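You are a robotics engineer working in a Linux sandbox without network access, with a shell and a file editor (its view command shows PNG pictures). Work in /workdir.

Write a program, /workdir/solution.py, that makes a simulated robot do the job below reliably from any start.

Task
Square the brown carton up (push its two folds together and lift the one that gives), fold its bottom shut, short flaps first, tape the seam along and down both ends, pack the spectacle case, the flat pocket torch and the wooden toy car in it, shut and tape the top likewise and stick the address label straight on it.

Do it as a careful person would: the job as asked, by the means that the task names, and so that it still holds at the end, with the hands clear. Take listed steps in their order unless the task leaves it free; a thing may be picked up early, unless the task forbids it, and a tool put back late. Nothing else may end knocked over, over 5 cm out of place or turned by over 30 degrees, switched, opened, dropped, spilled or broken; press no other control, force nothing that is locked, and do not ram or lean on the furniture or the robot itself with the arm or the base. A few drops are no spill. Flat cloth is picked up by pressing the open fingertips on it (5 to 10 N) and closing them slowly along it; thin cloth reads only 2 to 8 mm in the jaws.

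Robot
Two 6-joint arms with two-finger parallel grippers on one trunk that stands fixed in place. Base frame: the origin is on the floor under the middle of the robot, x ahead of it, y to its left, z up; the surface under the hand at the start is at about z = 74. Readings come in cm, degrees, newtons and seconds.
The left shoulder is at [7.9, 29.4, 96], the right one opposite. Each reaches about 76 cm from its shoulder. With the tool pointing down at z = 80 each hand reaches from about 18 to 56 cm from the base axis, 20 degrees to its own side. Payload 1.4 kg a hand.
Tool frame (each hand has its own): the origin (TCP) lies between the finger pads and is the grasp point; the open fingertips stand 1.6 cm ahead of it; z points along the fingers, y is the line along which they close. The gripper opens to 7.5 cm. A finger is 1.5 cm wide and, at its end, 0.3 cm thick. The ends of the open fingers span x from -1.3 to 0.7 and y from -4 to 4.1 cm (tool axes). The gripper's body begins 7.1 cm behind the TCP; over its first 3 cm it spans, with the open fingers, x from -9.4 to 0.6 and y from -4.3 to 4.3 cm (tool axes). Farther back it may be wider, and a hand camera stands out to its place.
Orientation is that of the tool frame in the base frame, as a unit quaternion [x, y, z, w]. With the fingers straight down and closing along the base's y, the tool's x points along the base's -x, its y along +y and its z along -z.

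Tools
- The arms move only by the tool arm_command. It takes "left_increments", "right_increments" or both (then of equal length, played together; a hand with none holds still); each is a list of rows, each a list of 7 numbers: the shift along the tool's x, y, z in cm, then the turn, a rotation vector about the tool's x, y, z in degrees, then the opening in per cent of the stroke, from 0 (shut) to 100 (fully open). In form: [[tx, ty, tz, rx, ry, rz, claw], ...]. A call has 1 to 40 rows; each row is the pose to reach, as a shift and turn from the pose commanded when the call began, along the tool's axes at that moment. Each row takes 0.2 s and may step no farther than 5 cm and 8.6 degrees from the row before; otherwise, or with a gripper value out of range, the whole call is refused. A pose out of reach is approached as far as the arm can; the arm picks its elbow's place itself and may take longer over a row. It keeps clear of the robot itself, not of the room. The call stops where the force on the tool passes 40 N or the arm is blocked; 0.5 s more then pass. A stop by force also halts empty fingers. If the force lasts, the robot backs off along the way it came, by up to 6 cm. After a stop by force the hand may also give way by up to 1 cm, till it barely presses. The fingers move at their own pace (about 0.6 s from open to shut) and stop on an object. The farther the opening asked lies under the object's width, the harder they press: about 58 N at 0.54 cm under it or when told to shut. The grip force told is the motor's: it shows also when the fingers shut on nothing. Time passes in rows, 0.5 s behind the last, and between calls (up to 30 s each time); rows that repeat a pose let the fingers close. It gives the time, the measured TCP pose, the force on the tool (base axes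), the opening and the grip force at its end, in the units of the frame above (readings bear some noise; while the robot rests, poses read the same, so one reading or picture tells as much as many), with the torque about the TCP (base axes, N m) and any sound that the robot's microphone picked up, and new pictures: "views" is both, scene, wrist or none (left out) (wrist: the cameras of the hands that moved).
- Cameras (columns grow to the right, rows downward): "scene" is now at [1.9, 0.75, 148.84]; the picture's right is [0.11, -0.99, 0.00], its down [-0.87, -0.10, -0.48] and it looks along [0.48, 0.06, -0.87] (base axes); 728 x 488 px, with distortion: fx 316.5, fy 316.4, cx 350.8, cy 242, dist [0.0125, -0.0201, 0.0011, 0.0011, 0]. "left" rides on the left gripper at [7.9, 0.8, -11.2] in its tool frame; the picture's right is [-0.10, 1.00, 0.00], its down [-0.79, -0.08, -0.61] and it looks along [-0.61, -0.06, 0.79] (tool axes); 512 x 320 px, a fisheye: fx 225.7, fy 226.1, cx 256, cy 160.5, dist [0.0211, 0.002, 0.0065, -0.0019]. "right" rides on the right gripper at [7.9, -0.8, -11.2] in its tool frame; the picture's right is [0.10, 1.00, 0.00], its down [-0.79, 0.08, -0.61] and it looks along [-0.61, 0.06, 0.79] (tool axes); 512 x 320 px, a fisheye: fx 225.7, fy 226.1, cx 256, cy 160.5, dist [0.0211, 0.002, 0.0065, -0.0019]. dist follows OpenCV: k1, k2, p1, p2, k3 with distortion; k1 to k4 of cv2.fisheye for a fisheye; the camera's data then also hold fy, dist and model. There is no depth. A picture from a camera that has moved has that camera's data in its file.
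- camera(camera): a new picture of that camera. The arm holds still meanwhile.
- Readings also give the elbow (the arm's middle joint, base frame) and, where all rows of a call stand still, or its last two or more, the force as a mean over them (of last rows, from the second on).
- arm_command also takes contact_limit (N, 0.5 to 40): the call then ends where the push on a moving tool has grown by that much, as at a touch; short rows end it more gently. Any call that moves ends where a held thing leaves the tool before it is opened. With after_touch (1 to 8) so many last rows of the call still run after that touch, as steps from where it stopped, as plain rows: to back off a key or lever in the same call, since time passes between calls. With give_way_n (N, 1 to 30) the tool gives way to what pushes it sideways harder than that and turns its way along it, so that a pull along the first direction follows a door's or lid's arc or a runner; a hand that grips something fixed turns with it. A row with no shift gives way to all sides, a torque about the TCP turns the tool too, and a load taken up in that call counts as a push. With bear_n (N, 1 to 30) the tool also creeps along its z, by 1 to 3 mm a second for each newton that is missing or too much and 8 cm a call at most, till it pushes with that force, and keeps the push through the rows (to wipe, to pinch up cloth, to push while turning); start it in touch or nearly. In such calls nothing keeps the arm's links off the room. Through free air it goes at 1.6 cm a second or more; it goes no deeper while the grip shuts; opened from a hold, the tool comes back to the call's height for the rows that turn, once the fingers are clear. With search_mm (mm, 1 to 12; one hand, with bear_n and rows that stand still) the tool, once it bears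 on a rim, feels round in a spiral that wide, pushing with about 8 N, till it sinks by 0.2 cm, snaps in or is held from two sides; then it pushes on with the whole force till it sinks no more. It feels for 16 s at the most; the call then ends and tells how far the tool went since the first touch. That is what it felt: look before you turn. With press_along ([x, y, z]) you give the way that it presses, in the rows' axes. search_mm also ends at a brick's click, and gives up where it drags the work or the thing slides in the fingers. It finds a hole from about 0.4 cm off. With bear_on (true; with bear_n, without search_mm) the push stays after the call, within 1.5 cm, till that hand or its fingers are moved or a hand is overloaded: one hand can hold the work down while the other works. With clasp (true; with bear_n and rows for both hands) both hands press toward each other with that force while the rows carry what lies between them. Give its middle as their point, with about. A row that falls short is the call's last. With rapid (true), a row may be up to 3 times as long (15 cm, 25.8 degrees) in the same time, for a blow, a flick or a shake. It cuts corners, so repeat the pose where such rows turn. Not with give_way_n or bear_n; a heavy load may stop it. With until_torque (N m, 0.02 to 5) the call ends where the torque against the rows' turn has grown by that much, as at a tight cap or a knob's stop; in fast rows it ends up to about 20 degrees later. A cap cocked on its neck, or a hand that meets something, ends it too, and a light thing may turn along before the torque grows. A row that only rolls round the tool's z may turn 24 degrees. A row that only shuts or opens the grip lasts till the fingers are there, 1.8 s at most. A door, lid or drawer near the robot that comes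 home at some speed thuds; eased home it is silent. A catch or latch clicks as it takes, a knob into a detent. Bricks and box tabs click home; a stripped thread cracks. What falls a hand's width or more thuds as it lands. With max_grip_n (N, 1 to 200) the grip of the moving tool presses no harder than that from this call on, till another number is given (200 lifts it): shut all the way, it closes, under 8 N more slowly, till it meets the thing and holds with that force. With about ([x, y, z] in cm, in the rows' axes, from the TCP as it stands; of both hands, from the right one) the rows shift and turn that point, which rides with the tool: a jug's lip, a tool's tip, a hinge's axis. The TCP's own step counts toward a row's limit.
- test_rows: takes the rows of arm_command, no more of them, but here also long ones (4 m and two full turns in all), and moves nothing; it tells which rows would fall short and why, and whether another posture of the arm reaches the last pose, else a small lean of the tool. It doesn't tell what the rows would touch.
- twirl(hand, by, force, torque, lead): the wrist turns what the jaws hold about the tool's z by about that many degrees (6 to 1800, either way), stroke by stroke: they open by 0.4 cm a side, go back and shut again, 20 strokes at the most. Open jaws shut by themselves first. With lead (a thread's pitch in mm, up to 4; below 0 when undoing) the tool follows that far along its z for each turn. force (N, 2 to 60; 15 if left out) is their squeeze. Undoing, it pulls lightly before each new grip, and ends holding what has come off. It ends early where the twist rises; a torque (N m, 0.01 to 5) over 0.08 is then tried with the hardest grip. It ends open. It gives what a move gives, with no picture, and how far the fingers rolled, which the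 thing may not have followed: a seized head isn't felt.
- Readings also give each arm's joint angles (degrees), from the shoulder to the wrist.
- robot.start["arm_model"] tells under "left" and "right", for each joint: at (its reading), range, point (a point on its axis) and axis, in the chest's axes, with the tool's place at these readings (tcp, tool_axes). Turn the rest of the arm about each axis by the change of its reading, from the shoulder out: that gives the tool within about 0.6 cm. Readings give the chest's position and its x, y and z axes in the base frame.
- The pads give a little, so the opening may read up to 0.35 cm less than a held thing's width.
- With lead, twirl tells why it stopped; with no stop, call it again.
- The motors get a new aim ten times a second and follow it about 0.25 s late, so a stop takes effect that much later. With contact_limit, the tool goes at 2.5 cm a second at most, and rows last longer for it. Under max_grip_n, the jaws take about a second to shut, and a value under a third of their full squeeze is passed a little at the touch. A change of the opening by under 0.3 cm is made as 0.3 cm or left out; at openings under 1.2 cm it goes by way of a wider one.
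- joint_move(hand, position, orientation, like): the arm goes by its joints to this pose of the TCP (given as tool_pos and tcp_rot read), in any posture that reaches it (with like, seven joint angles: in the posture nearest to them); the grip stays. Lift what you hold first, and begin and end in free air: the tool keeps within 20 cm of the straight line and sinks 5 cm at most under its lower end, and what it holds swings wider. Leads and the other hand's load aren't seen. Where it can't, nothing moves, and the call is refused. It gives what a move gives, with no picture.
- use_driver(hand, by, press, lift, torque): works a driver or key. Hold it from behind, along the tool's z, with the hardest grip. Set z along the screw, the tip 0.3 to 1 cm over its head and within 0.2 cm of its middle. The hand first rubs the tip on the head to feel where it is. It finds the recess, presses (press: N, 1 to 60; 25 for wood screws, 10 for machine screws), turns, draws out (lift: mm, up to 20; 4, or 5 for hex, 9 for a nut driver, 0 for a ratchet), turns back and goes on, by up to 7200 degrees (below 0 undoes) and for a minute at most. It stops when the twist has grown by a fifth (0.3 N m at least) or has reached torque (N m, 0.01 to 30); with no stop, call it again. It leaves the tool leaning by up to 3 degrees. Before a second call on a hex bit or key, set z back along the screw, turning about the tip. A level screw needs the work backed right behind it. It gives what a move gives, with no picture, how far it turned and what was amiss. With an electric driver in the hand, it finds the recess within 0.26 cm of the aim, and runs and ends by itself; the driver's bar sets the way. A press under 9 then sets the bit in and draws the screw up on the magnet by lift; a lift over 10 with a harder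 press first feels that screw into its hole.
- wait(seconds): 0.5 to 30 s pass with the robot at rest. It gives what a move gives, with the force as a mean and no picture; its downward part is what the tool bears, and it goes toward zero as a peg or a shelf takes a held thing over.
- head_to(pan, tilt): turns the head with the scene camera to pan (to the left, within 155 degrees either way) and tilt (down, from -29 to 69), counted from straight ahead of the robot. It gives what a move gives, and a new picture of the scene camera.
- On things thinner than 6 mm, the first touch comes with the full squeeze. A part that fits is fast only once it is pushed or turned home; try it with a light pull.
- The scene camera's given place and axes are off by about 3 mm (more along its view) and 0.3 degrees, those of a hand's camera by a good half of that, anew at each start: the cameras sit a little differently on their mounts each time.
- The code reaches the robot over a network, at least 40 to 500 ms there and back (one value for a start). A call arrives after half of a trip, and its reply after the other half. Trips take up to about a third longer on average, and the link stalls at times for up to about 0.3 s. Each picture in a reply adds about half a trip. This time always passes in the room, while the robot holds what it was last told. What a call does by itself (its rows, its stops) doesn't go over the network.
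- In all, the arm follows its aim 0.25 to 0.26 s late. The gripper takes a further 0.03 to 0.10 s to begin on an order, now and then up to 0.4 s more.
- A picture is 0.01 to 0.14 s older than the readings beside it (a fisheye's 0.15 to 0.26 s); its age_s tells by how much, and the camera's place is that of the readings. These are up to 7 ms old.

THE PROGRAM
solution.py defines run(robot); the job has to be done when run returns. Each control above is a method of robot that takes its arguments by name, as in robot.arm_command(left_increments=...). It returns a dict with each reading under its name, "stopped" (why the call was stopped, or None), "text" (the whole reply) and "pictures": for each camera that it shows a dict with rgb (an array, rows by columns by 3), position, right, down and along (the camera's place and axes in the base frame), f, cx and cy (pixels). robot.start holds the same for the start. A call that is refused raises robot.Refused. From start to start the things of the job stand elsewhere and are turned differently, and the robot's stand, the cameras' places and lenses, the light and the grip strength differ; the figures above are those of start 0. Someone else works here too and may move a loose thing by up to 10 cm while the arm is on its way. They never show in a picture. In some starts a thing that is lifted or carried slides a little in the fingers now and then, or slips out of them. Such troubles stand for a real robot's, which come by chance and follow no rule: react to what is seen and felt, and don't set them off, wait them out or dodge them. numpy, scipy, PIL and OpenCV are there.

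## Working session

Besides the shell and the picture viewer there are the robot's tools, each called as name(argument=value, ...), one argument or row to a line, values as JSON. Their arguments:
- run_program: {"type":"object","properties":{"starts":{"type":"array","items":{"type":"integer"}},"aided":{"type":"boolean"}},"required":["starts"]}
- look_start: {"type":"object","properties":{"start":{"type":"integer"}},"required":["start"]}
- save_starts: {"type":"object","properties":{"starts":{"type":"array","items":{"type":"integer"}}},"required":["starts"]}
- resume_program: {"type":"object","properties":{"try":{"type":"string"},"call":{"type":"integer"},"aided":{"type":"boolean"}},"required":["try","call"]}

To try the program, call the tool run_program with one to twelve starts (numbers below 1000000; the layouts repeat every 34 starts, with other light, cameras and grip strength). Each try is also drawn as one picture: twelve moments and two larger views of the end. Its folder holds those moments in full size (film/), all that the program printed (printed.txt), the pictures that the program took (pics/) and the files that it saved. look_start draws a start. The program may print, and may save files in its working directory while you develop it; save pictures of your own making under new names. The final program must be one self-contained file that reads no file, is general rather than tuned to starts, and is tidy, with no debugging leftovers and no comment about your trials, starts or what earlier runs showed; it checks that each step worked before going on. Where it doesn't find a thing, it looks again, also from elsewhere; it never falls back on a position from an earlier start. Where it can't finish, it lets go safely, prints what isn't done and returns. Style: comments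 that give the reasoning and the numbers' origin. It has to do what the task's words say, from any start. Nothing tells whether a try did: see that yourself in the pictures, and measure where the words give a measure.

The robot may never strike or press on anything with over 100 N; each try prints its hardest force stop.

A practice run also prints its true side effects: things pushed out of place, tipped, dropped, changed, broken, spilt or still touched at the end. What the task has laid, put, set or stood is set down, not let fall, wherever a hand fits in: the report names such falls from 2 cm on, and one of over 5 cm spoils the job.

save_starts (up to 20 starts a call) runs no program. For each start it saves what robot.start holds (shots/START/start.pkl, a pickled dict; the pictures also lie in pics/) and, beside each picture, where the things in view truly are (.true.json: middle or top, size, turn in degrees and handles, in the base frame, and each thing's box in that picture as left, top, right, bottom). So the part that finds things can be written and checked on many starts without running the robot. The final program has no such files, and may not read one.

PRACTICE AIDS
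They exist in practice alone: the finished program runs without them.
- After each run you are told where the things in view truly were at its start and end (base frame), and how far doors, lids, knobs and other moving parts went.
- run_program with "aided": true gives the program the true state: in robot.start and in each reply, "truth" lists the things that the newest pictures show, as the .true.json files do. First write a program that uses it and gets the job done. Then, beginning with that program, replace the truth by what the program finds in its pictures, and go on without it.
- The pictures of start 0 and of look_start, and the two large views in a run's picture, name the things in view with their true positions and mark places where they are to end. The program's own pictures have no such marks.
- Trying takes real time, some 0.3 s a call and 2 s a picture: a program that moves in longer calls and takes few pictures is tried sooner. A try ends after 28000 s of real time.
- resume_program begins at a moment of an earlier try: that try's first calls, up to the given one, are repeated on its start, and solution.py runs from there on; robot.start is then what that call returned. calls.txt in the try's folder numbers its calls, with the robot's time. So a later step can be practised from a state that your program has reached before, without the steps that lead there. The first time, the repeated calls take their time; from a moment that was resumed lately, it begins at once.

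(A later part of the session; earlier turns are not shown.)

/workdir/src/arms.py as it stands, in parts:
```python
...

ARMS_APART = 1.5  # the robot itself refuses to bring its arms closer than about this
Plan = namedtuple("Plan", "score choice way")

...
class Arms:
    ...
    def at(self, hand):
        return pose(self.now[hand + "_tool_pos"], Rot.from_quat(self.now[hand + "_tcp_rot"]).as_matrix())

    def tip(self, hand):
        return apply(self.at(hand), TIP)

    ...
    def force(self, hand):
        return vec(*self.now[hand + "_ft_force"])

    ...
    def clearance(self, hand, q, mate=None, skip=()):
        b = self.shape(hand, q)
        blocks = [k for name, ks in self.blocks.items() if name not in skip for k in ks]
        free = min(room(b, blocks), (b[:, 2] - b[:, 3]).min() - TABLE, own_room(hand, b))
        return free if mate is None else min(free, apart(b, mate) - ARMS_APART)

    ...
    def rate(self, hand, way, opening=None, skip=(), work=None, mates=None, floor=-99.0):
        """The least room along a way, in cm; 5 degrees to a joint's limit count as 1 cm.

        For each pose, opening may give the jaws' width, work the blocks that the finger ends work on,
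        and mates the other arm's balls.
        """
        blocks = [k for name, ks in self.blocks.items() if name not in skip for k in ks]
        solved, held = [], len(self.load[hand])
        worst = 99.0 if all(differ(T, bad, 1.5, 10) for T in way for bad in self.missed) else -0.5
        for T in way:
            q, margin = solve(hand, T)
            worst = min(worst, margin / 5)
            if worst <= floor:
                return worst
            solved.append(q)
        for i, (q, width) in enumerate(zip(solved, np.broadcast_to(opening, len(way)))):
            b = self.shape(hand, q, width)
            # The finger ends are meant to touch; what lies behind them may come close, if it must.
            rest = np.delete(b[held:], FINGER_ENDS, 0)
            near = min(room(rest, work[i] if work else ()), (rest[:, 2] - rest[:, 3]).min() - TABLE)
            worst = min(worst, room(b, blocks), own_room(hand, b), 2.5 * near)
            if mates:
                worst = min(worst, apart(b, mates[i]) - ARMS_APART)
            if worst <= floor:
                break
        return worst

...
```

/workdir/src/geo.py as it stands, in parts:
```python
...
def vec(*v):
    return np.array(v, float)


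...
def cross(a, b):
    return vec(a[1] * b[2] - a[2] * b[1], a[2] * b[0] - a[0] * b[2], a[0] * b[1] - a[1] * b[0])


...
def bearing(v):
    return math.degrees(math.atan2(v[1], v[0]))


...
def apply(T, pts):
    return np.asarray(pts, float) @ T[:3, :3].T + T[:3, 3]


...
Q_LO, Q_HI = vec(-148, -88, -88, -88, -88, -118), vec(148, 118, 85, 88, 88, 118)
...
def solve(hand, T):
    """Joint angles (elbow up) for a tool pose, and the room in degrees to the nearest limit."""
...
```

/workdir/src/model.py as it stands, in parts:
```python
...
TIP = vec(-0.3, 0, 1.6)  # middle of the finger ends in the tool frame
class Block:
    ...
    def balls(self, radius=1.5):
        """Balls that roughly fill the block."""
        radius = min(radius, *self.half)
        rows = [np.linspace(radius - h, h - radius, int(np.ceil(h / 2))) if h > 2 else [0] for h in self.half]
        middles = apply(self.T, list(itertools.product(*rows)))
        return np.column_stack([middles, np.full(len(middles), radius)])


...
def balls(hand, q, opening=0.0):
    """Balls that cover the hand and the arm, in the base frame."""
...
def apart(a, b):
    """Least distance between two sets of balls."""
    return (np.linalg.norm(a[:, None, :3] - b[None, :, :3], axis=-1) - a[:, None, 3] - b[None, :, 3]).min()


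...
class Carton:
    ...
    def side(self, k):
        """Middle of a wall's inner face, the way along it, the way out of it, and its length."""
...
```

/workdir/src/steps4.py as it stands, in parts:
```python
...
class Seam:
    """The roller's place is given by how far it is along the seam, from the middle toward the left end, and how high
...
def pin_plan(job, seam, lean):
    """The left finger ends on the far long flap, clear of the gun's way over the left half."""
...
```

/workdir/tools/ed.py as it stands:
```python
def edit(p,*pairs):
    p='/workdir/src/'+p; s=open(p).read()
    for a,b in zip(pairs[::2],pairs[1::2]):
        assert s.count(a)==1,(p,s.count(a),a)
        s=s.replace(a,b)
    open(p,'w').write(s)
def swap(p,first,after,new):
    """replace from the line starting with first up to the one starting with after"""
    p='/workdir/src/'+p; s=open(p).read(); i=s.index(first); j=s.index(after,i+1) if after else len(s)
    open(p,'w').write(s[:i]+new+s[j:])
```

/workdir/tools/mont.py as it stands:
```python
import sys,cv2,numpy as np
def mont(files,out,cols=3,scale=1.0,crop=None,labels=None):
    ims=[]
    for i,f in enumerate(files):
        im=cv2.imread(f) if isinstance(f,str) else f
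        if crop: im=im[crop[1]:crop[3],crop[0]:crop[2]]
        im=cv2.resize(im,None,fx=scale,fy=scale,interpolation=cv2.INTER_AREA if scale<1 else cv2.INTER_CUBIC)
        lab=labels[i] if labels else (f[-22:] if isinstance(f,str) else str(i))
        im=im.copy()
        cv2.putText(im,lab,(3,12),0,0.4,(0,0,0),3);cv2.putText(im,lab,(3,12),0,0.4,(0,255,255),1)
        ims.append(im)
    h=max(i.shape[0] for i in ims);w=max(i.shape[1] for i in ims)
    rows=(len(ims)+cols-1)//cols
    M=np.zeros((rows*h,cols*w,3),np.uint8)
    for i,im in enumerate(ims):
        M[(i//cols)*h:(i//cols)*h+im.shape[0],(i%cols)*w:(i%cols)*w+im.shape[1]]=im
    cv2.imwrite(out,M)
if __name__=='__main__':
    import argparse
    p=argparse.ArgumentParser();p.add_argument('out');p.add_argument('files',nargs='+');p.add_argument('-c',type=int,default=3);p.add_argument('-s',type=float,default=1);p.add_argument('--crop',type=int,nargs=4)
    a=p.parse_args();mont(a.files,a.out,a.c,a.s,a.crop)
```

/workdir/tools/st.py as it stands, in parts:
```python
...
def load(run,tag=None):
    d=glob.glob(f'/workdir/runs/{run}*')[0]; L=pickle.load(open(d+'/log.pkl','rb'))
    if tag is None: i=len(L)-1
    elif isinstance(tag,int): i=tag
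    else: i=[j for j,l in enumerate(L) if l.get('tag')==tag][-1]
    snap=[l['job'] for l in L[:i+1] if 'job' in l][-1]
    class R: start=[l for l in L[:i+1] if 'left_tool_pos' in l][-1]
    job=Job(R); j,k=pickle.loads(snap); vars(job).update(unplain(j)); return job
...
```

```bash
cd /workdir && for r in runs/03[2-9]* runs/05[6-9]* runs/06[0-3]*; do echo $(basename $r) $(ls $r/pics | grep -c scene); done | tr '\n' ';'; sed -n 1,150p src/see.py
```

```text
032_start0 14;033_start0 6;034_start0 2;035_start0 6;036_start0 8;037_start0 14;038_start0 12;039_start0 18;056_start3 76;057_start3 30;058_start3 20;059_start3 42;060_start3 34;061_start3 30;062_start3 24;063_start3 10;

# ---------------------------------------------------------------- seeing
# Colours as log(red / green) and log(blue / green), less those of the table. That cancels the
# light and the camera's cast: what is left varies by about 0.03.
TINTS = {"table": (0, 0), "card": (0.4, -0.16), "tape": (0.6, -0.5), "red": (0.98, 0.28), "blue": (-0.22, 0.55),
         "lime": (-0.6, -0.5), "grey": (0.17, 0.17), "floor": (0.7, 0)}


def log_colours(rgb):
    c = np.log(cv2.GaussianBlur(rgb, (0, 0), 0.8).astype(np.float32) + 4)
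    return np.dstack([c[..., 0] - c[..., 1], c[..., 2] - c[..., 1], c[..., 1]])


def table_colour(rgb):
    """The colour of the dull green table, or None if hardly any of it shows."""
    c = log_colours(rgb)
    green = (np.abs(c[..., 0] + 0.18) < 0.15) & (np.abs(c[..., 1] + 0.3) < 0.2)
    return np.median(c[green], 0) if green.mean() > 0.03 else None


def corners(block):
    return apply(block.T, np.array(list(itertools.product((-1, 1), repeat=3))) * block.half)


def prism(T, outline, low, high):
    """The points of an outline in the xy plane of T, at two heights."""
    return apply(T, [[x, y, z] for x, y in outline for z in (low, high)])


def oblong(length, width, round_by=0.0):
    return [(i * (length / 2 - a), j * (width / 2 - b)) for i in (-1, 1) for j in (-1, 1)
            for a, b in ((round_by, 0), (0, round_by))]


def circle(x, y, radius):
    return [(x + radius * cos(a), y + radius * sin(a)) for a in range(0, 360, 20)]


def lying(x, y, yaw):
    return pose([x, y, TABLE], rot(Z, yaw))


def grown(mask, by):
    return cv2.dilate(mask.astype(np.uint8), cv2.getStructuringElement(cv2.MORPH_ELLIPSE, (2 * by + 1,) * 2)) > 0


class Sight(View):
    """A view whose pixels are sorted by colour. Things are found by fitting their outlines to these."""

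    def __init__(self, pic, table, tcp=None):
        super().__init__(pic)
        self.tcp = tcp  # of the hand that carries the camera
        c = log_colours(self.rgb) - table
        self.light = c[..., 2]
        self.kinds = np.argmin([np.hypot(c[..., 0] - a, c[..., 1] - b) for a, b in TINTS.values()], 0)
        # The fingers are so dark that their tint means nothing.
        self.kinds[self.light < -2.0] = list(TINTS).index("grey")

    def mask(self, *names):
        return np.isin(self.kinds, [list(TINTS).index(name) for name in names])

    def draw(self, solids, window=None, zoom=1):
        """The silhouette of convex solids, each given by its points, within a window (x, y, width, height)."""
        x, y, w, h = window or (0, 0, *self.kinds.shape[::-1])
        canvas = np.zeros((h * zoom, w * zoom), np.uint8)
        px = ((self.project(np.vstack(solids)) - (x, y) + 0.5) * zoom - 0.5) * 16
        for part in np.split(px.round().astype(np.int32), np.cumsum([len(s) for s in solids])[:-1]):
            cv2.fillConvexPoly(canvas, cv2.convexHull(part), 1, shift=4)
        return canvas

    def behind(self, spheres, margin=1.5):
        """The pixels that these balls may cover."""
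        cube = np.array([unit(d) for d in itertools.product((-1, 0, 1), repeat=3) if any(d)])
        ahead = [b for b in spheres if (b[:3] - self.T[:3, 3]) @ self.T[:3, 2] > b[3] + margin]
        return self.draw([b[:3] + (b[3] + margin) * cube for b in ahead]) > 0 if ahead else self.kinds < 0

    def blobs(self, mask, z, least):
        """The middles, on the level z, of the three largest patches that cover at least so many square cm."""
        _, _, stats, middles = cv2.connectedComponentsWithStats(mask.astype(np.uint8))
        found = []
        for i in 1 + np.argsort(-stats[1:, 4])[:3]:
            p = self.on_plane(middles[i], z * Z)[0]
            if stats[i, 4] * (np.linalg.norm(p - self.T[:3, 3]) / self.K[0, 0]) ** 2 > least:
                found.append(p)
        return found

    def fit(self, score, solids, starts, spread):
        """The parameters whose silhouette gathers the most score (1 for the thing, -1 against it, 0 unknown).

        The search begins at the best of the starts; what the picture leaves open stays there. Also gives
        the shares of the silhouette that speak for it and against it.
        """
        score, spread = score.astype(np.float32), np.asarray(spread, float)
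        start = np.asarray(max(starts, key=lambda p: score[self.draw(solids(*p)) > 0].sum()), float)
        window = cv2.boundingRect(grown(self.draw(solids(*start)), 25).astype(np.uint8))
        x, y, w, h = window
        if not w:
            return start, 0.0, 1.0
        zoom = 3 if w * h < 12000 else 2
        fine = cv2.resize(score[y:y + h, x:x + w], None, fx=zoom, fy=zoom)

        def loss(p):
            inside = self.draw(solids(*p), window, zoom)
            return 5 * np.sum(((p - start) / spread) ** 2) - cv2.mean(fine, inside)[0] * cv2.countNonZero(inside) / zoom**2

        best = start
        for size in (1, -0.5, 0.25):
            simplex = np.vstack([best, best + np.diag(spread * size)])
            options = dict(initial_simplex=simplex, xatol=0.05, fatol=0.5, maxfev=70 * len(start))
            best = minimize(loss, best, method="Nelder-Mead", options=options).x
        inside = fine[self.draw(solids(*best), window, zoom) > 0]
        return (best, np.mean(inside > 0.5), np.mean(inside < -0.5)) if len(inside) else (start, 0.0, 1.0)

    def search(self, score, solids, seeds, yaws, least, long=False):
        """The pose on the table of a thing whose solids(pose) lie round one of the seeds, or None.

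        A hand is tilted by some degrees against its reading. To its camera the table then seems tilted, which would
        misplace a long thing by 3 cm if it were not fitted too.
        """
        def seen(x, y, yaw, *tilt):
            T = lying(x, y, yaw)
            return solids(pose(self.tcp, from_rotvec([*tilt, 0])) @ shifted(T, -self.tcp) if tilt else T)

        count = 5 if long and self.fisheye else 3
        for p in seeds:
            found, share, against = self.fit(score, seen, [(p[0], p[1], yaw, 0, 0)[:count] for yaw in yaws], (2, 2, 12, 3, 3)[:count])
            if share > least and against < max(0.12, 0.25 * share):
                return lying(*found[:3])
        return None

    def table(self):
        """The outline of the table top in the base frame."""
        solid = cv2.morphologyEx(self.mask("table").astype(np.uint8), cv2.MORPH_OPEN, np.ones((7, 7)))
        hull = cv2.convexHull(cv2.findNonZero(solid))
        return cv2.convexHull(self.on_plane(hull[:, 0], TABLE * Z)[:, :2].astype(np.float32))


# The things to pack: colour and size.
GOODS = {"spectacle case": ("red", (14.8, 5.2, 3.4)), "wooden toy car": ("lime", (9.6, 4.9, 3.8)),
         "flat pocket torch": ("blue", (10.0, 5.0, 3.0))}


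def good_solids(name, T):
    length, width, height = GOODS[name][1]
    if name == "wooden toy car":  # a low body between the wheels, with a cabin on it
        return [prism(T, oblong(9.2, 3.2), 1.0, 2.3), prism(T, oblong(3.4, 2.8), 2.3, height - 0.2)]
    return [prism(T, oblong(length, width, 0.7), 0.4, height - 0.4)]
```

```bash
cd /workdir && cat src/dbg.py | cut -c1-260; cat build; cat tools/st.py | cut -c1-220; ./py - <<'E'
import sys,glob; sys.path.insert(0,'/workdir/tools')
from mont import mont
import cv2
f=sorted(glob.glob('/workdir/runs/039_start0/pics/*scene.png'))
ims=[cv2.imread(p)[20:340,200:560] for p in f[1:7]]
mont(ims,'/tmp/m.png',3,1.4,None,[p[-14:] for p in f[1:7]])
E
```

```text
import pickle, json, time, os, sys, itertools, traceback
np.set_printoptions(precision=1, suppress=True, linewidth=170)
VERBOSE=False; DRY=False; TRUTH={}; LOG=[]; KEEP={}; RESUME=None; JOB=[]
def snapshot(s): return pickle.dumps(({k:v for k,v in vars(s).items() if k not in('robot','now')},KEEP)) if False else pickle.dumps((plain({k:v for k,v in vars(s).items() if k not in('robot','now','random')}),plain(KEEP)))
def plain(v):
    if isinstance(v,Block): return ('#B',v.T,v.half*2)
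    if isinstance(v,Carton): return ('#C',v.T,v.shear,v.upper,v.lower)
    if isinstance(v,dict): return {k:plain(x) for k,x in v.items()}
    if isinstance(v,list): return [plain(x) for x in v]
    return v
def unplain(v):
    if isinstance(v,tuple) and v and isinstance(v[0],str) and v[0] in('#B','#C'): return (Block if v[0]=='#B' else Carton)(*v[1:])
    if isinstance(v,dict): return {k:unplain(x) for k,x in v.items()}
    if isinstance(v,list): return [unplain(x) for x in v]
    return v
_note=Arms.note
def note(s,r):
    if r.get('truth') and (r.get('pictures') or {}).get('scene') is not None:
        for k in [k for k,v in TRUTH.items() if 'now' in v]: del TRUTH[k]
    for t in r.get('truth') or []: TRUTH[t['name'].replace('brown carton ','')]=t
    LOG.append({k:v for k,v in r.items() if k!='pictures'})
    if 'heard:' in r.get('text',''):
        heard=r['text'].split('heard:')[1].split('\n')[0].strip()
        if heard.replace('rip','').strip(', ') not in('','nothing'): print('   heard',len(LOG)-1,heard[:60])
    return _note(s,r)
Arms.note=note
def mark(tag):
    s=JOB[0]; LOG[-1]['job']=snapshot(s); LOG[-1]['known']=dict(TRUTH); LOG[-1]['tag']=tag
    print(f"== {tag} #{len(LOG)-1} t{s.now['t']:.0f} cpu{time.process_time():.0f}")
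_play=Arms.play
def play(s,paths,**k):
    for h,p in paths.items():
        m=min(solve(h,T)[1] for T in p)
        if m<-1: print('  !! margin',len(LOG),h,round(m,1),solve(h,min(p,key=lambda T:solve(h,T)[1]))[0].round(),[f.name for f in traceback.extract_stack() if f.name not in('play','glide','move','jaws','follow','travel','settle')][-1])
    try: _play(s,paths,**k)
    finally:
        r=s.now; LOG[-1]['job']=snapshot(s)
        notes=[l for l in r['text'].split('\n') if l and not any(l.startswith(w) for w in('t:','left_','right_','chest','head pan','left joints allow','right joints allow','stops so far','heard'))]
        for h,p in paths.items():
            M=s.at(h); LOG[-1][h+'_cmd']=p[-1]
            if VERBOSE or r['stopped'] or notes: print(f"#{len(LOG)-1} t{r['t']:.0f} {h[0]}",M[:3,3].round(1),'e',(M[:3,3]-p[-1][:3,3]).round(1),round(gap(M,p[-1])[1]),'F',s.force(h).round(),'w',s.width(h),(r['stopped'] or '')[:90],' | '.join(notes)[:140])
Arms.play=play
_init=Job.__init__
def init(s,robot):
    _init(s,robot); JOB[:]=[s]
    if RESUME:
        import base64,zlib
        R=pickle.loads(zlib.decompress(base64.b64decode(RESUME))); TRUTH.update(R['truth'])
        j,k=pickle.loads(R['job']); vars(s).update(unplain(j)); KEEP.update(unplain(k))
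    LOG[-1].update(job=snapshot(s),known=dict(TRUTH))
Job.__init__=init
WHY={}
def why(s,hand,way,opening=None,skip=(),work=None,mates=None,**k):
    out=[]; held=len(s.load[hand])
    for i,(T,w) in enumerate(zip(way,np.broadcast_to(opening,len(way)))):
        q,m=solve(hand,T); j=np.minimum(q-Q_LO,Q_HI-q); out.append((m/5,i,'q%d=%d'%(j.argmin(),q[j.argmin()]) if j.min()<=m+1e-6 else 'reach'))
        b=s.shape(hand,q,w); rest=np.delete(b[held:],FINGER_ENDS,0); ids=np.delete(np.arange(len(b)-held),FINGER_ENDS)
        for n,ks in s.blocks.items():
            if n not in skip: out.append((room(b,ks),i,n))
        out.append((own_room(hand,b),i,'own')); out.append((2.5*((rest[:,2]-rest[:,3]).min()-TABLE),i,'table'))
        for n,blk in enumerate(work[i] if work else()):
            d=blk.distance(rest[:,:3])-rest[:,3]; out.append((2.5*d.min(),i,'work%d/ball%d'%(n,ids[d.argmin()])))
        if mates: out.append((apart(b,mates[i])-ARMS_APART,i,'mate'))
    return '%s %s@%d=%.1f'%(hand[0],*min(out)[:0:-1],min(out)[0])
_choose=Arms.choose
def choose(s,hand,make,choices,cost=None,enough=3.0,**k):
    p=_choose(s,hand,make,choices,cost,enough,**k)
    if p.way: WHY[id(p.way)]=(p.way,why(s,hand,p.way,**k))
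    return p
Arms.choose=choose
_feasible=feasible
def feasible(plan,what,least=-1.0):
    ways=plan.way.values() if isinstance(plan.way,dict) else [plan.way]
    if isinstance(plan.way,np.ndarray): return (print('  plan',round(float(plan.score),1),what,'()',plan.choice[0],plan.way[:2,3]) if VERBOSE or DRY or plan.score<0 or KEEP.get('plans') else 0) or _feasible(plan,what,least)
    if VERBOSE or DRY or plan.score<0 or KEEP.get('plans'): print('  plan',round(float(plan.score),1),what,tuple(plan.choice.values()) if isinstance(plan.choice,dict) else plan.choice,*[WHY.get(id(w),'--')[1] for w in ways])
    return _feasible(plan,what,least)
def state(tag=''):
    t=TRUTH; c=t.get('brown carton',{})
    g=lambda k:round(t[k]['now']) if k in t else '-'
    if c: print('   TRUTH',tag,c.get('centre'),c.get('yaw'),c.get('tilt'),'walls',*[g(k+' wall') for k in('left','back','right')],'bot',*[g(k+' bottom flap') for k in('left','right','front','back')],'top',*[g(k+' top flap') for k in('left','right','front','bac
def see(job,tag=''):
    if not DRY: job.look(); state(tag)
_see=Job.see_carton
def see_carton(s,guess,*a,**k):
    K=_see(s,guess,*a,**k); c=TRUTH.get('brown carton')
    if K is None: print('   carton not seen')
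    elif c:
        e=min([K.side(i)[0]+.17*K.side(i)[2]-c['centre'] for i in(1,3)],key=np.linalg.norm); w=[TRUTH[n]['now'] for n in('left wall','right wall') if n in TRUTH]
        print('   seen',K.middle,round(bearing(K.seam)),round(K.shear),'moved',(K.middle-guess.middle)[:2],'err',e,round(wrap(bearing(K.seam)-c['yaw'],180)),'true shear',w[:1],'tilt',c['tilt'])
    return K
Job.see_carton=see_carton
def traced(f,n):
    def g(job,*a,**k):
        r=f(job,*a,**k)
        if KEEP.get('plans'): see(job)
        mark('moved '+a[0] if n.startswith('move_') else n+' '+a[0] if n=='pack_good' else n); return r
    return g
for _n in 'bend_short_flap iron_short_flap iron_long_flaps spread_near_flap hold_short_flaps finish_long_flap draw_tape move_good move_gun slide_carton square_up stand_up set_square shut_end tape_seam lay_over turn_over pack_good lay_label stick_label press_lo
    if _n in globals(): globals()[_n]=traced(globals()[_n],_n)
TRACE=False
def true_roller(job,seam):
    if DRY or TRACE<2: return ''
    job.look(); g=TRUTH.get('blue tape gun'); G=job.at('right')@inv(TAPING_GRIP); d=vec(*g['centre'])-apply(G,[-14.15,5,0]); return vec(d@seam.way,d@cross(seam.way,Z),d[2])
def true_label(job):
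    l,c=TRUTH.get('address label'),TRUTH.get('brown carton')
    return l and c and 'true yaw %.0f'%wrap(l['yaw']-c['yaw'],90)+' tilt %d z'%l['tilt']+str(l.get('foot_top_z'))
def dry_patch():
    def roller(s,job):
        p=(job.aim['right']@inv(TAPING_GRIP))[:3,3]-s.top; a,z=p@s.way,p[2]
        return (a,1.2) if z>1.3 or abs(a)<8 and z>0 else (END*np.sign(a),z)
    Squeeze.slack=lambda s:-1.2; Seam.roller=roller; _d=draw_tape; Sight0=type('S',(),dict(mask=lambda s,*a:np.zeros((2,2),bool),draw=lambda s,*a:np.ones((2,2)))); _l=Job.look; Job.look=lambda s,*a,**k:(_l(s,*a,**k),Sight0())[1]
    globals().update(looks_shut=lambda job:True,see_label=lambda job,place:place); globals().update(shows_inside=lambda job,name:True,tape_shows=lambda job:True,draw_tape=lambda job:_d(job) or True)
def finish():
    pickle.dump(LOG,open('log.pkl','wb')); print(' '*2600)
def run(robot):
    job=Job(robot)
    try: main(job)
    except Exception as e:
        print('FAILED',repr(e),[f'{f.name}:{f.lineno}' for f in traceback.extract_tb(e.__traceback__)[2:] if f.name not in('g','repeated','feasible','play','glide','move')]); KEEP['failed']=repr(e)
    if not DRY: job.call('head_to',pan=150,tilt=-20); finish()
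def probe(job,tag=''):
    see(job,tag)
    for h in HANDS: print('      ',h[0],'tip',job.tip(h),'lag',job.tip(h)-apply(job.aim[h],TIP),'F',job.force(h).round())

_follow=Squeeze.follow
def follow(s,stages,**k):
    if not KEEP.get('probe') or DRY or len(stages)<3 or stages[0][0]>stages[-1][0]: return _follow(s,stages,**k)
    for st in stages:
        _follow(s,[st],**k); j=s.job; j.look(); c=TRUTH['brown carton']; w=[TRUTH[n]['now'] for n in('left wall','right wall') if n in TRUTH]
        print('     cmd',st[0],round(st[1]),'true',w[:1],'tilt',c['tilt'],'z',c['centre'][2],'slack %.1f'%s.slack(),*[(j.tip(h)[2]-s.unloaded(h)[2]).round(1) for h in HANDS],*[j.force(h)[1:].round() for h in HANDS])
Squeeze.follow=follow
#!/bin/bash
# ./build e9 [RUN CALL] -> dev solution (with the commanded state of that moment)
cd /workdir; (cat src/geo.py src/model.py src/arms.py src/see.py $(ls src/steps*.py 2>/dev/null) src/dbg.py src/$1.py; [ -n "$2" ] && python3 tools/resume.py $2 "$3") > solution.py; python3 -m py_compile solution.py
# exec(open('tools/st.py').read()); job=load('063','lay_gun_down')
import pickle,glob
exec(open('/workdir/solution.py').read().split("RESUME='")[0].split("RESUME=b")[0])
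def load(run,tag=None):
    d=glob.glob(f'/workdir/runs/{run}*')[0]; L=pickle.load(open(d+'/log.pkl','rb'))
    if tag is None: i=len(L)-1
    elif isinstance(tag,int): i=tag
    else: i=[j for j,l in enumerate(L) if l.get('tag')==tag][-1]
    snap=[l['job'] for l in L[:i+1] if 'job' in l][-1]
    class R: start=[l for l in L[:i+1] if 'left_tool_pos' in l][-1]
    job=Job(R); j,k=pickle.loads(snap); vars(job).update(unplain(j)); return job
def sight_at(run,i,cam='scene'):
    import json
    d=glob.glob(f'/workdir/runs/{run}*')[0]; pics=[p for p in sorted(glob.glob(d+'/pics/*.png'),key=lambda f:int(os.path.basename(f).split('_')[0])) if not os.path.basename(p).startswith('000')]
    idx=[int(l.split()[0]) for l in open(d+'/calls.txt') if l.split()[-1] in('camera','head_to')][-len(pics):]
    p=min((abs(k-i),p) for k,p in zip(idx,pics) if cam in os.path.basename(p))[1]
    j=json.load(open(p[:-4]+'.json')); j['rgb']=cv2.imread(p)[...,::-1].copy(); c=table_colour(j['rgb'])
    return Sight(j,c if c is not None else load(run,i).colours['scene'],None if cam=='scene' else load(run,i).at(cam)[:3,3])
```

View /tmp/m.png

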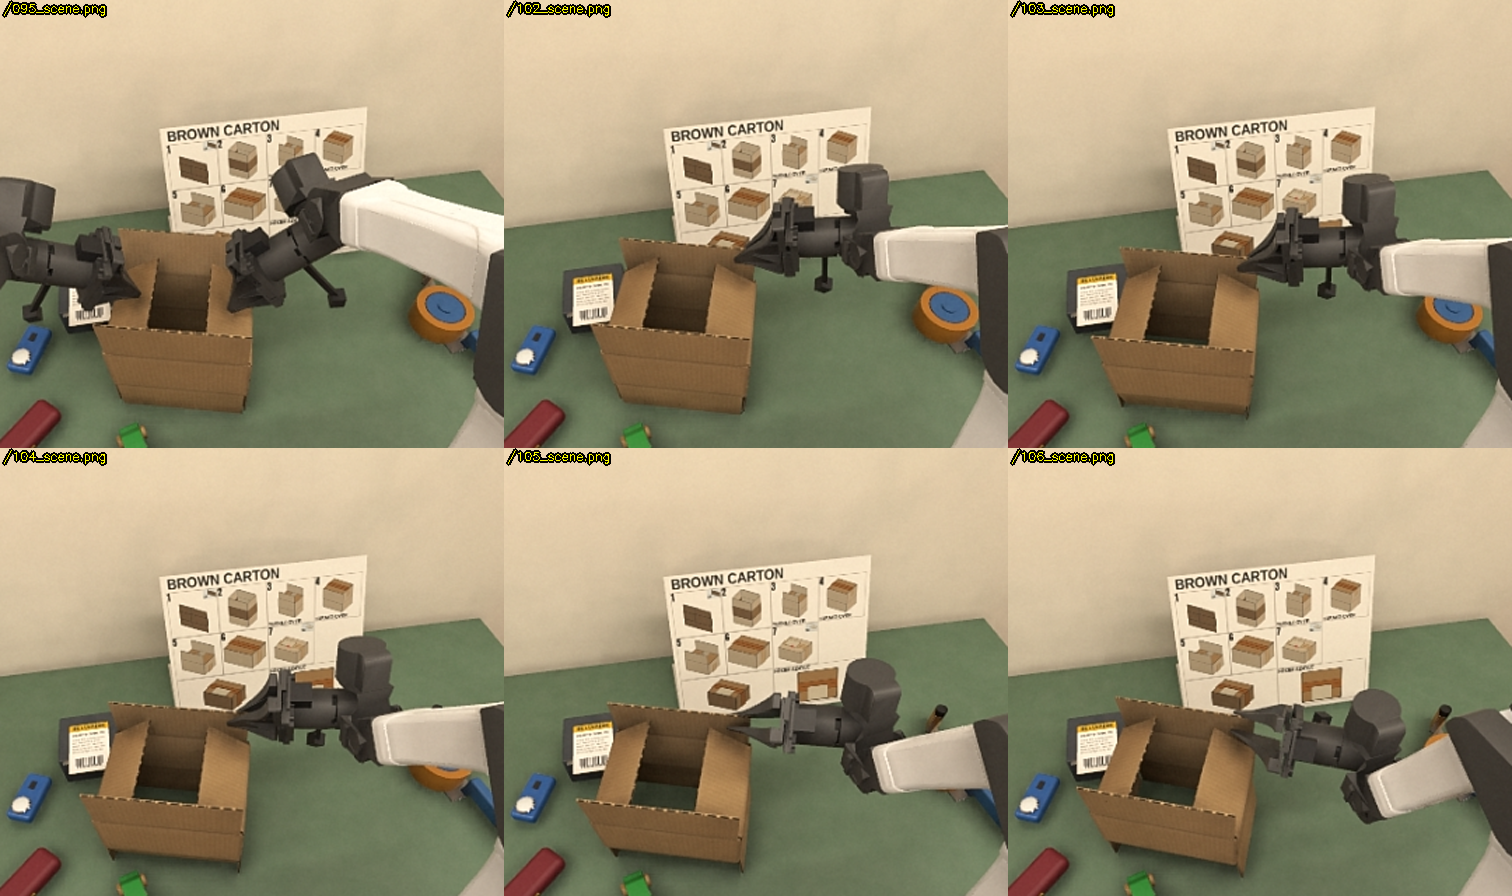

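```bash
cd /workdir && cat > /tmp/pin.py <<'E'
import sys
exec(open('/workdir/tools/st.py').read())
for run,idx in (('074_start3',(196,197,198,199,212,213,214,215,216,226)),('074_start20',(190,191,192,193,194,211,213,214,215,231))):
    L=pickle.load(open(f'/workdir/runs/{run}/log.pkl','rb')); job=load(run,idx[-2]); seam=Seam(job.carton); B=np.column_stack([seam.way,cross(Z,seam.way),Z])
    for i in idx:
        l=L[i]
        if 'left_tool_pos' not in l: continue
        job.now=l; t={x['name']:x for x in l.get('truth') or []}; c=t.get('brown carton'); T=job.at('left')
        print(i,'tip',(job.tip('left')-seam.top)@B,'cmd',(apply(l['left_cmd'],TIP)-seam.top)@B if 'left_cmd' in l else '', 'z',(T[:3,2]@B).round(2),'F',(job.force('left')@B).round(),'box',(vec(*c['centre'])-job.carton.side(3)[0])@B if c else '',c and c['tilt'],[round(v['now']) for k,v in t.items() if 'flap' in k])
E
./py /tmp/pin.py; grep -n "def loaded" -A16 src/geo.py
```

```text
196 tip [ 6.6  0.1 -0.6] cmd [11.9  0.1 -6.4] z [-0.8 -0.  -0.6] F [ 2. -0. 17.] box [-0.6  0.3  0. ] 90 [90, 90, 90, 90, -1, 1, 2]
197 tip [ 6.5  0.1 -0.5] cmd [11.2  0.1 -5.7] z [-0.8 -0.  -0.6] F [ 1. -1. 14.] box [-0.6  0.3  0. ] 90 [90, 90, 90, 90, -1, 1, 2]
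212 tip [ 6.5  0.1 -0.5] cmd  z [-0.8 -0.  -0.6] F [-0.  0. 16.] box [-0.6  0.3  0. ] 90 [90, 90, 90, 90, -1, 1, 1]
213 tip [12.4  0.2  4.4] cmd [12.5  0.1  4.5] z [-0.8 -0.  -0.6] F [-3.  0.  0.] box [-0.6  0.3  0. ] 90 [90, 90, 90, -1, 90, 1, 1]
214 tip [ 6.  -5.6  3.9] cmd [ 6.  -5.5  4. ] z [-0.7  0.6 -0.5] F [ 4.  1. -1.] box [-0.6  0.3  0. ] 90 [90, 90, 90, 90, -1, 1, 1]
215 tip [ 6.7 -5.  -0. ] cmd [ 7.9 -6.4 -5. ] z [-0.6  0.6 -0.4] F [ 5. -2. 22.] box [-0.5  1.2  0. ] 90 [90, 90, 90, -1, 90, -4, 6]
216 tip [ 6.7 -5.  -0. ] cmd  z [-0.6  0.6 -0.4] F [ 5. -3. 21.] box [-0.5  1.2  0. ] 90 [90, 90, 90, -1, 90, -4, 6]
226 tip [ 6.6 -5.1  5.2] cmd [ 6.7 -4.9  5. ] z [-0.6  0.6 -0.4] F [1. 2. 0.] box [-0.6  0.6  0. ] 90 [90, 90, 90, 90, -1, -1, 2]
191 tip [6.8 0.2 7.7] cmd [6.7 0.1 7.5] z [-0.8 -0.  -0.6] F [-1.  0.  1.] box [-0.2  0.6  0. ] 90 [87, 52, 50, 87, -1, 0, 1]
192 tip [5.8 0.2 0.6] cmd [11.9  0.6 -6.5] z [-0.8 -0.  -0.5] F [ 1.  1. 18.] box [-0.2  0.6  0. ] 90 [90, 90, 90, 90, -1, 1, 1]
193 tip [5.8 0.3 0.7] cmd [11.2  0.6 -5.8] z [-0.8 -0.  -0.5] F [-1.  1. 18.] box [-0.2  0.6  0. ] 90 [90, 90, 90, 90, -1, 1, 1]
211 tip [5.8 0.3 0.7] cmd  z [-0.8 -0.  -0.5] F [-0. -0. 16.] box [-0.2  0.5  0. ] 90 [90, 90, 90, 90, -1, 1, 0]
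213 tip [ 6.  -5.5  4.3] cmd [ 6.  -5.5  4. ] z [-0.7  0.5 -0.5] F [-3. -1.  1.] box [-0.2  0.5  0. ] 90 [90, 90, 90, 90, -1, 1, 0]
214 tip [ 6.9 -4.5  0. ] cmd [ 8.  -6.3 -5.4] z [-0.7  0.6 -0.4] F [ 4. -3. 23.] box [-0.2  1.2  0. ] 90 [90, 90, 90, -1, 90, -4, 5]
215 tip [ 6.9 -4.5  0. ] cmd  z [-0.7  0.6 -0.4] F [ 4. -2. 22.] box [-0.2  1.2  0. ] 90 [90, 90, 90, -1, 90, -4, 6]
231 tip [ 7.  -4.3  5.2] cmd [ 6.9 -4.3  5.1] z [-0.7  0.6 -0.4] F [ 3.  2. -1.] box [0.  0.8 0. ] 90 [90, 90, 90, 90, -1, -1, 2]
228:def loaded(hand, T, *pushes):
229-    """The command under which the soft arm stands at T while it exerts each (force, point)."""
230-    q = solve(hand, T)[0]
231-    J = jacobian(hand, q)
232-    torque = sum(J[:3].T @ force + J[3:].T @ cross(at - T[:3, 3], force) for force, at in pushes) / 100
233-    return chain(hand, q + np.degrees(torque / STIFFNESS))[0]
```

```bash
cd /workdir && cat > /tmp/pin.py <<'E'
import sys
exec(open('/workdir/tools/st.py').read())
for run,il,idx in (('074_start3',215,(218,219,220,225)),('074_start20',214,(217,218,219,230))):
    L=pickle.load(open(f'/workdir/runs/{run}/log.pkl','rb')); job=load(run,il); seam=Seam(job.carton); job.now=L[il]
    lc=L[il]['left_cmd']; la=job.at('left')
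    for i in idx:
        job.now=L[i]; rc=L[i]['right_cmd']; ra=job.at('right'); out=[]
        for a,b in((lc,rc),(la,ra),(lc,ra),(la,rc)):
            A=balls('left',solve('left',a)[0],0); Bb=balls('right',solve('right',b)[0],2); d=np.linalg.norm(A[:,None,:3]-Bb[None,:,:3],axis=2)-A[:,None,3]-Bb[None,:,3]; k=np.unravel_index(d.argmin(),d.shape); out.append((round(d.min(),1),int(k[0]),int(k[1])))
        print(run,i,out,solve('right',rc)[0].round(),[l[:230] for l in L[i]['text'].split('\n') if 'reach' in l])
    KEEP['plans']=1; pin_plan(job,seam,-52); print(solve('left',la)[0].round(), job.carton.middle, bearing(job.carton.seam))
print(Q_LO,Q_HI)
E
./py /tmp/pin.py; sed -n 1,75p src/model.py
```

```text
074_start3 218 [(np.float64(7.9), 46, 1), (np.float64(8.3), 46, 1), (np.float64(8.1), 46, 1), (np.float64(8.2), 46, 1)] [ 57. -19.  44. -10. -34. -43.] []
074_start3 219 [(np.float64(6.5), 45, 1), (np.float64(7.0), 45, 1), (np.float64(6.6), 45, 1), (np.float64(6.8), 45, 1)] [ 66. -15.  39.  -8. -43. -39.] []
074_start3 220 [(np.float64(6.0), 45, 1), (np.float64(6.3), 44, 13), (np.float64(6.0), 45, 1), (np.float64(6.3), 45, 1)] [ 69. -12.  42. -15. -47. -43.] []
074_start3 225 [(np.float64(12.3), 46, 0), (np.float64(10.8), 46, 0), (np.float64(11.6), 46, 0), (np.float64(11.4), 46, 0)] [ 50. -19.  13.  22. -20. -18.] []
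  plan 0.7 hold the carton for the tape (6, 27, -95, -45) l mate@5=1.2
[-32.  60. -44.  34. -54.  -5.] [ 47.3 -22.2  87. ] -52.78542461629782
074_start20 217 [(np.float64(6.2), 46, 1), (np.float64(6.6), 46, 1), (np.float64(6.5), 46, 1), (np.float64(6.2), 46, 1)] [ 62. -14.  37.  -7. -44. -39.] []
074_start20 218 [(np.float64(4.2), 45, 1), (np.float64(5.0), 44, 13), (np.float64(5.3), 44, 13), (np.float64(4.4), 44, 13)] [ 69.  -7.  33.  -6. -51. -35.] ['right hand out of reach, approached as far as the arm can: row 10 (row 10: the arm would meet the other arm; short by 0.6 cm and 0.0 degrees)']
074_start20 219 [(np.float64(3.4), 43, 13), (np.float64(5.0), 44, 13), (np.float64(5.3), 44, 13), (np.float64(3.4), 44, 13)] [ 71.  -4.  35. -12. -55. -39.] ['right hand out of reach, approached as far as the arm can: row 1 (row 1: the arm would meet the other arm; short by 0.6 cm and 0.0 degrees)']
074_start20 230 [(np.float64(14.5), 42, 0), (np.float64(12.7), 42, 0), (np.float64(13.8), 42, 0), (np.float64(13.3), 42, 0)] [ 30. -19.  10.  25.  -0.  -5.] []
  plan 0.6 hold the carton for the tape (6, 27, -95, -45) l mate@5=1.1
[-33.  59. -41.  31. -55.  -7.] [ 45.9 -22.9  87. ] -58.43517201407831
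[-148.  -88.  -88.  -88.  -88. -118.] [148. 118.  85.  88.  88. 118.]


# ---------------------------------------------------------------- shapes
TABLE = 74.0
TIP = vec(-0.3, 0, 1.6)  # middle of the finger ends in the tool frame


class Block:
    """A box in the room: the pose of its middle and its half sizes."""

    def __init__(self, T, size):
        self.T, self.half = T, np.asarray(size, float) / 2

    def distance(self, pts):
        d = np.abs((pts - self.T[:3, 3]) @ self.T[:3, :3]) - self.half
        return np.linalg.norm(np.maximum(d, 0), axis=-1) + np.minimum(d.max(-1), 0)

    def balls(self, radius=1.5):
        """Balls that roughly fill the block."""
        radius = min(radius, *self.half)
        rows = [np.linspace(radius - h, h - radius, int(np.ceil(h / 2))) if h > 2 else [0] for h in self.half]
        middles = apply(self.T, list(itertools.product(*rows)))
        return np.column_stack([middles, np.full(len(middles), radius)])


def filled(blocks):
    return np.vstack([block.balls() for block in blocks])


# The plate that carries the arms and the mast of the head, measured in the scene picture, and the stand under them,
# with the room that the robot keeps round it.
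TRUNK = [Block(pose([3.5, 0, 87]), (22, 86, 5)), Block(pose([-3, 0, 120]), (8, 8, 62)), Block(pose([5, 0, 60]), (25, 86, 40))]

# Balls (x, y, z, radius) that cover a finger, with y counted from its pad, and the rest of a hand.
FINGER = np.array([[0.3, 0.15, 1.35, 0.25], [-1, 0.15, 1.35, 0.25], [0.1, 0.5, -1.5, 0.5], [-3.1, 0.5, -1.5, 0.5],
                   [-1.5, 0.5, -1.5, 0.5], *([x, 0.7, -3.1, 0.7] for x in (-0.1, -1.9, -3.7, -5.5)),
                   *([x, 1.0, -4.8, 1.0] for x in (-0.3, -2.3, -4.4, -6.4)), [-8.4, 1.0, -5.2, 1.0]])
FINGER_ENDS = [i + first for first in (0, len(FINGER)) for i in range(3)]
PALM = np.array([[x, y, -8.3, 1.4] for x in (-0.6, -4.4, -8.2) for y in (-3.1, 0, 3.1)]
                + [[-4.4, 0, -12.5, 3.6], [-4.4, 0, -16.6, 4.0], [3, 0, -11.8, 1.0], [8.2, 0, -11.8, 2.4]])


def balls(hand, q, opening=0.0):
    """Balls that cover the hand and the arm, in the base frame."""
    T, joints = chain(hand, q)
    finger = FINGER + vec(0, opening / 2, 0, 0)
    local = np.vstack([finger, finger * vec(1, -1, 1, 1), PALM])
    shoulder, elbow, wrist = joints[:3]
    motor = joints[3] + 7 * rot(Z, q[0]) @ rot(Y, sum(q[1:4])) @ Z
    arm = [[*motor, 3.3], [*wrist, 4.5], [*elbow, 5.5]] + [[*(elbow + (wrist - elbow) * t), 4.5] for t in (0.25, 0.5, 0.75)]
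    arm += [[*(shoulder + (elbow - shoulder) * t), 4.0] for t in (0.5, 0.75)]
    return np.vstack([np.column_stack([apply(T, local[:, :3]), local[:, 3]]), arm])


def room(b, blocks):
    """Least distance between balls and blocks."""
    return min([(k.distance(b[:, :3]) - b[:, 3]).min() for k in blocks], default=99.0)


def apart(a, b):
    """Least distance between two sets of balls."""
    return (np.linalg.norm(a[:, None, :3] - b[None, :, :3], axis=-1) - a[:, None, 3] - b[None, :, 3]).min()


def own_room(hand, b):
    """Distance of the hand and wrist from the trunk and from the arm's own shoulder and upper arm.

    The robot wants 2 cm more between the trunk and the forearm, which is square.
    """
    own = np.vstack([b[-2:], [[*BASE[hand], 6.0]]])
    return min(room(b[:-6], TRUNK), room(b[-5:-2], TRUNK) - 2, apart(b[:-6], own))


# The carton's inner sizes, the length of its flaps and the card's thickness. The creases of the
# short flaps lie one card lower than those of the long ones, which are to lie on top.
```

```bash
cd /workdir
cat > /tmp/ed1.py <<'E'
exec(open('/workdir/tools/ed.py').read())
edit('model.py','''def own_room(hand, b):''','''def between(a, b):
    """Room between two arms, less what the robot itself keeps: 1.5 cm, and 4.8 round an elbow and a square forearm.

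    The last 49 balls are the arm's own; any before them cover what it holds, of which the robot knows nothing.
    """
    kept = np.full((len(a), len(b)), 1.5)
    kept[-6:-2, -49:] = kept[-49:, -6:-2] = 4.8
    return (np.linalg.norm(a[:, None, :3] - b[None, :, :3], axis=-1) - a[:, None, 3] - b[None, :, 3] - kept).min()


def own_room(hand, b):''')
edit('arms.py','''ARMS_APART = 1.5  # the robot itself refuses to bring its arms closer than about this
''','','apart(b, mate) - ARMS_APART','between(b, mate)','apart(b, mates[i]) - ARMS_APART','between(b, mates[i])')
edit('dbg.py','apart(b,mates[i])-ARMS_APART','between(b,mates[i])',' iron_long_flaps','')
E
./py /tmp/ed1.py; grep -n "ARMS_APART" src/*.py | grep -v "^src/e[0-9]" ; sed -n 26,235p src/steps2.py
```

```text
def take(job, name, plan, widths, force):
    """Picks a thing up and gives the hand and its grip, which plan(place) chooses.

    The hand's own camera has the last word, as the thing may have been moved and the hand is not quite where it reads.
    """
    fresh = False
    for _ in range(6):
        place = job.places[name]
        hand, grip = plan(place)
        job.opening[hand] = OPEN
        job.travel(hand, come_down(place @ grip)[0])
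        if not job.find(name, job.look(hand)) and not fresh:
            job.search(name)
            fresh = True
            continue
        fresh = False
        if differ(job.places[name] @ grip, place @ grip, 2.5, 15):
            continue
        over, goal = come_down(job.places[name] @ grip)
        job.settle({hand: over}, turn=True)
        job.move(hand, job.ahead(hand, goal), step=1.2)
        job.settle({hand: goal}, 0.4)
        job.jaws(hand, 0, max_grip_n=force)
        if widths[0] < job.width(hand) < widths[1]:
            job.remove(name)
            job.load[hand] = filled(KINDS[name].blocks(inv(grip) @ pose(0 * Z)))
            return hand, grip
        let_go(job, hand)
    raise Failed("cannot get hold of the " + name)


def let_go(job, hand, opening=OPEN, rise=HOVER + 1):
    job.jaws(hand, opening, max_grip_n=200)
    job.load[hand] = job.load[hand][:0]
    job.move(hand, shifted(job.aim[hand], rise * Z))


def set_down(job, name, hand, grip, place):
    over, goal = come_down(place @ grip)
    job.travel(hand, over, step=3, turn=6)
    job.move(hand, shifted(goal, 1.2 * Z), step=1.5)
    job.move(hand, shifted(job.ahead(hand, goal), -0.1 * Z), step=0.6, hold=1)
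    let_go(job, hand)
    job.put(name, place)
    job.park(hand)


def again_if_lost(step):
    """Repeats a step with a loose thing if that slipped out of the fingers, once it is found again."""
    def repeated(job, name, *args):
        for left in range(3, -1, -1):
            try:
                return step(job, name, *args)
            except Stopped as stop:
                holding = [hand for hand in HANDS if len(job.load[hand])]
                if not left or holding and "left the tool" not in str(stop):
                    raise
                for hand in holding:
                    let_go(job, hand, rise=2)
                job.search(name)
    return repeated


def good_grips(job, name, place, hand, upright=False):
    """The grips with which a hand can take a good there, the best first, each with its score."""
    found = []
    choices = [(0, 6), [0], [0]] if upright else [(0, 15, 30, 42, 50), np.linspace(0, GOODS[name][1][0] / 2 - 2, 3), (0, -12, 12)]
    for end, lean, along, side in itertools.product((1, -1), *choices):
        grip, cost = good_grip(end, lean, along, side), 0.015 * lean + 0.3 * along + 0.08 * abs(side)
        score = min(2.0, job.rate(hand, come_down(place @ grip), OPEN, [name], floor=-3)) - cost
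        if score > -4:
            found.append(Plan(score, hand, grip))
    return sorted(found, key=lambda plan: -plan.score)


def take_good(job, name, plan):
    width = GOODS[name][1][1]
    # The car's body is 1.7 cm narrower than its wheels.
    hand, grip = take(job, name, plan, (width - 2.3, width + 0.7), 35)
    job.move(hand, shifted(job.aim[hand], HOVER * Z), step=1.5)
    return hand, grip


def out_of_the_way(job, name, place):
    """How far a thing at this place is from the room that the work needs."""
    spheres = filled(KINDS[name].blocks(place))
    free = room(spheres, [bench_room(job)])
    return min(free, apart(spheres, job.reserved) - 1) if len(job.reserved) and free > -9 else free


def lies_clear(job, name, place):
    """The gun's handle may jut out over the table's edge, for the gun rests on its roll."""
    blocks = KINDS[name].blocks(place)
    return job.inside_edge(corners(blocks[0])) > 1.5 and room(filled(blocks), job.others(name)) > 2


def moving_plan(job, name, wanted):
    """The hand, the grip and the nearest free spot that is wanted(place) for one of the goods."""
    start, best = job.places[name], Plan(-99.0, None, None)
    spots = [lying(*spot) for spot in itertools.product(range(22, 62, 3), range(-9, 52, 3), range(0, 360, 30))]
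    suits = lru_cache(None)(lambda i: lies_clear(job, name, spots[i]) and wanted(spots[i]))
    for score, hand, grip in sorted((plan for hand in HANDS for plan in good_grips(job, name, start, hand)[:6]),
                                    key=lambda plan: -plan.score):
        if score > best.score + 0.5:
            plan = job.choose(hand, lambda i: solve(hand, spots[i] @ grip)[1] > 3 and suits(i) and come_down(spots[i] @ grip),
                              [range(len(spots))], cost=lambda i: 0.015 * math.dist(spots[i][:2, 3], start[:2, 3]),
                              enough=2.0, opening=OPEN, skip=[name], mates=job.shapes(other(hand), [PARKED[other(hand)]] * 2))
            if min(score, plan.score) > best.score:
                best = Plan(min(score, plan.score), (hand, grip), spots[plan.choice[0]])
    return best


@again_if_lost
def move_good(job, name, wanted):
    plans = []

    def plan(place):
        plans.append(feasible(moving_plan(job, name, wanted), "move the " + name, -4))
        job.park(other(plans[-1].choice[0]))
        return plans[-1].choice

    set_down(job, name, *take_good(job, name, plan), plans[-1].way)


def gun_at(x, y, yaw):
    """The lying gun whose handle is gripped at (x, y)."""
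    return lying(x, y, yaw) @ pose([19.5, -HANDLE_Y, GUN_HALF])


def take_gun(job, plan):
    def noted(place):
        job.gun_spot = place
        return "right", plan(place)

    grip = take(job, "tape gun", noted, (1.6, 3.0), 200)[1]
    if job.gun_home is None:
        job.gun_home = job.gun_spot
    job.move("right", shifted(job.aim["right"], (HOVER + 1) * Z), step=1.5)
    return grip


@again_if_lost
def move_gun(job, name, goals):
    """Lays the gun at the first of the goals that the hand reaches well, with a grip that suits both places.

    Where the handle lies across the arm's reach, the hand has to lean sideways; the jaws then turn the gun with them.
    """
    plans = []

    def plan(place):
        def way(i, lean, along, flip, first, last):
            return come_down(place @ gun_grip(lean, along, flip, first)) + come_down(goals[i] @ gun_grip(lean, along, flip, last))

        def cost(i, lean, along, flip, first, last):
            return 0.1 * i + 0.01 * abs(lean - 20) - 0.15 * (along + 21) + 0.06 * (abs(first) + abs(last))

        choices = [range(len(goals)), range(-10, 51, 10), (-21, -24, -26), (1, -1), (0, -9, 9, -18, 18), (0, -8, 8)]
        plans.append(feasible(job.choose("right", way, choices, cost, enough=1.5, opening=OPEN, skip=[name]), "move the tape gun", -2.5))
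        return gun_grip(*plans[-1].choice[1:5])

    take_gun(job, plan)
    i, lean, along, flip, _, last = plans[-1].choice
    set_down(job, name, "right", gun_grip(lean, along, flip, last), goals[i])


def gun_ready(job):
    """The spot nearest to the gun, out of the way, where it can be taken with the taping grip."""
    start = (job.places["tape gun"] @ TAPING_GRIP)[:2, 3]

    def way(*place):
        gun = gun_at(*place)
        good = solve("right", gun @ TAPING_GRIP)[1] > 4 and lies_clear(job, "tape gun", gun)
        good = good and out_of_the_way(job, "tape gun", gun) > 1.5
        return good and come_down(gun @ TAPING_GRIP) + come_down(gun @ gun_grip(30, -21, 1))

    return job.choose("right", way, [range(20, 50, 2), range(-78, -44, 2), range(-20, 91, 10)], enough=2.0, opening=OPEN,
                      cost=lambda x, y, yaw: 0.02 * math.dist((x, y), start) + 0.005 * abs(yaw), skip=["tape gun"])


def ready_gun(job):
    """Moves the gun out of the way and within reach of the taping grip, unless it lies so."""
    gun = job.places["tape gun"]
    if out_of_the_way(job, "tape gun", gun) < 0 or job.rate("right", come_down(gun @ TAPING_GRIP), OPEN, ["tape gun"]) < 0.6:
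        spot = gun_at(*feasible(gun_ready(job), "lay the tape gun ready").choice)
        move_gun(job, "tape gun", [spot])


def make_room(job):
    """Moves aside the loose things that are in the way. Tells whether there were any."""
    names = [name for name in [*GOODS, "tape gun"] if name in job.places and out_of_the_way(job, name, job.places[name]) < 0]
    for name in sorted(names, key=lambda n: -job.places[n][1, 3]):
        if name in GOODS:
            move_good(job, name, lambda place: out_of_the_way(job, name, place) > 2.5)
        else:
            ready_gun(job)
    return bool(names)


def return_gun(job):
    """Lays the gun back where it was, or as near to that as the hand reaches."""
    home, middle = job.gun_home, apply(job.gun_home, GUN_MIDDLE)
    nearer = unit((BASE["right"] - middle) * vec(1, 1, 0))
    for tries, leeway in enumerate((2, 3.2, 3.6, 4.2)):
        job.search("tape gun")
        if not differ(job.places["tape gun"] @ pose(GUN_MIDDLE), home @ pose(GUN_MIDDLE), leeway, 5.5 * leeway):
            return
        if tries < 3:
            move_gun(job, "tape gun", [shifted(turned(home, Z, turn, middle), by * nearer)
                                       for by in (0, 1.2, 2.4) for turn in (0, -8, -16)])
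    raise Failed("the tape gun is not back in its place")
```

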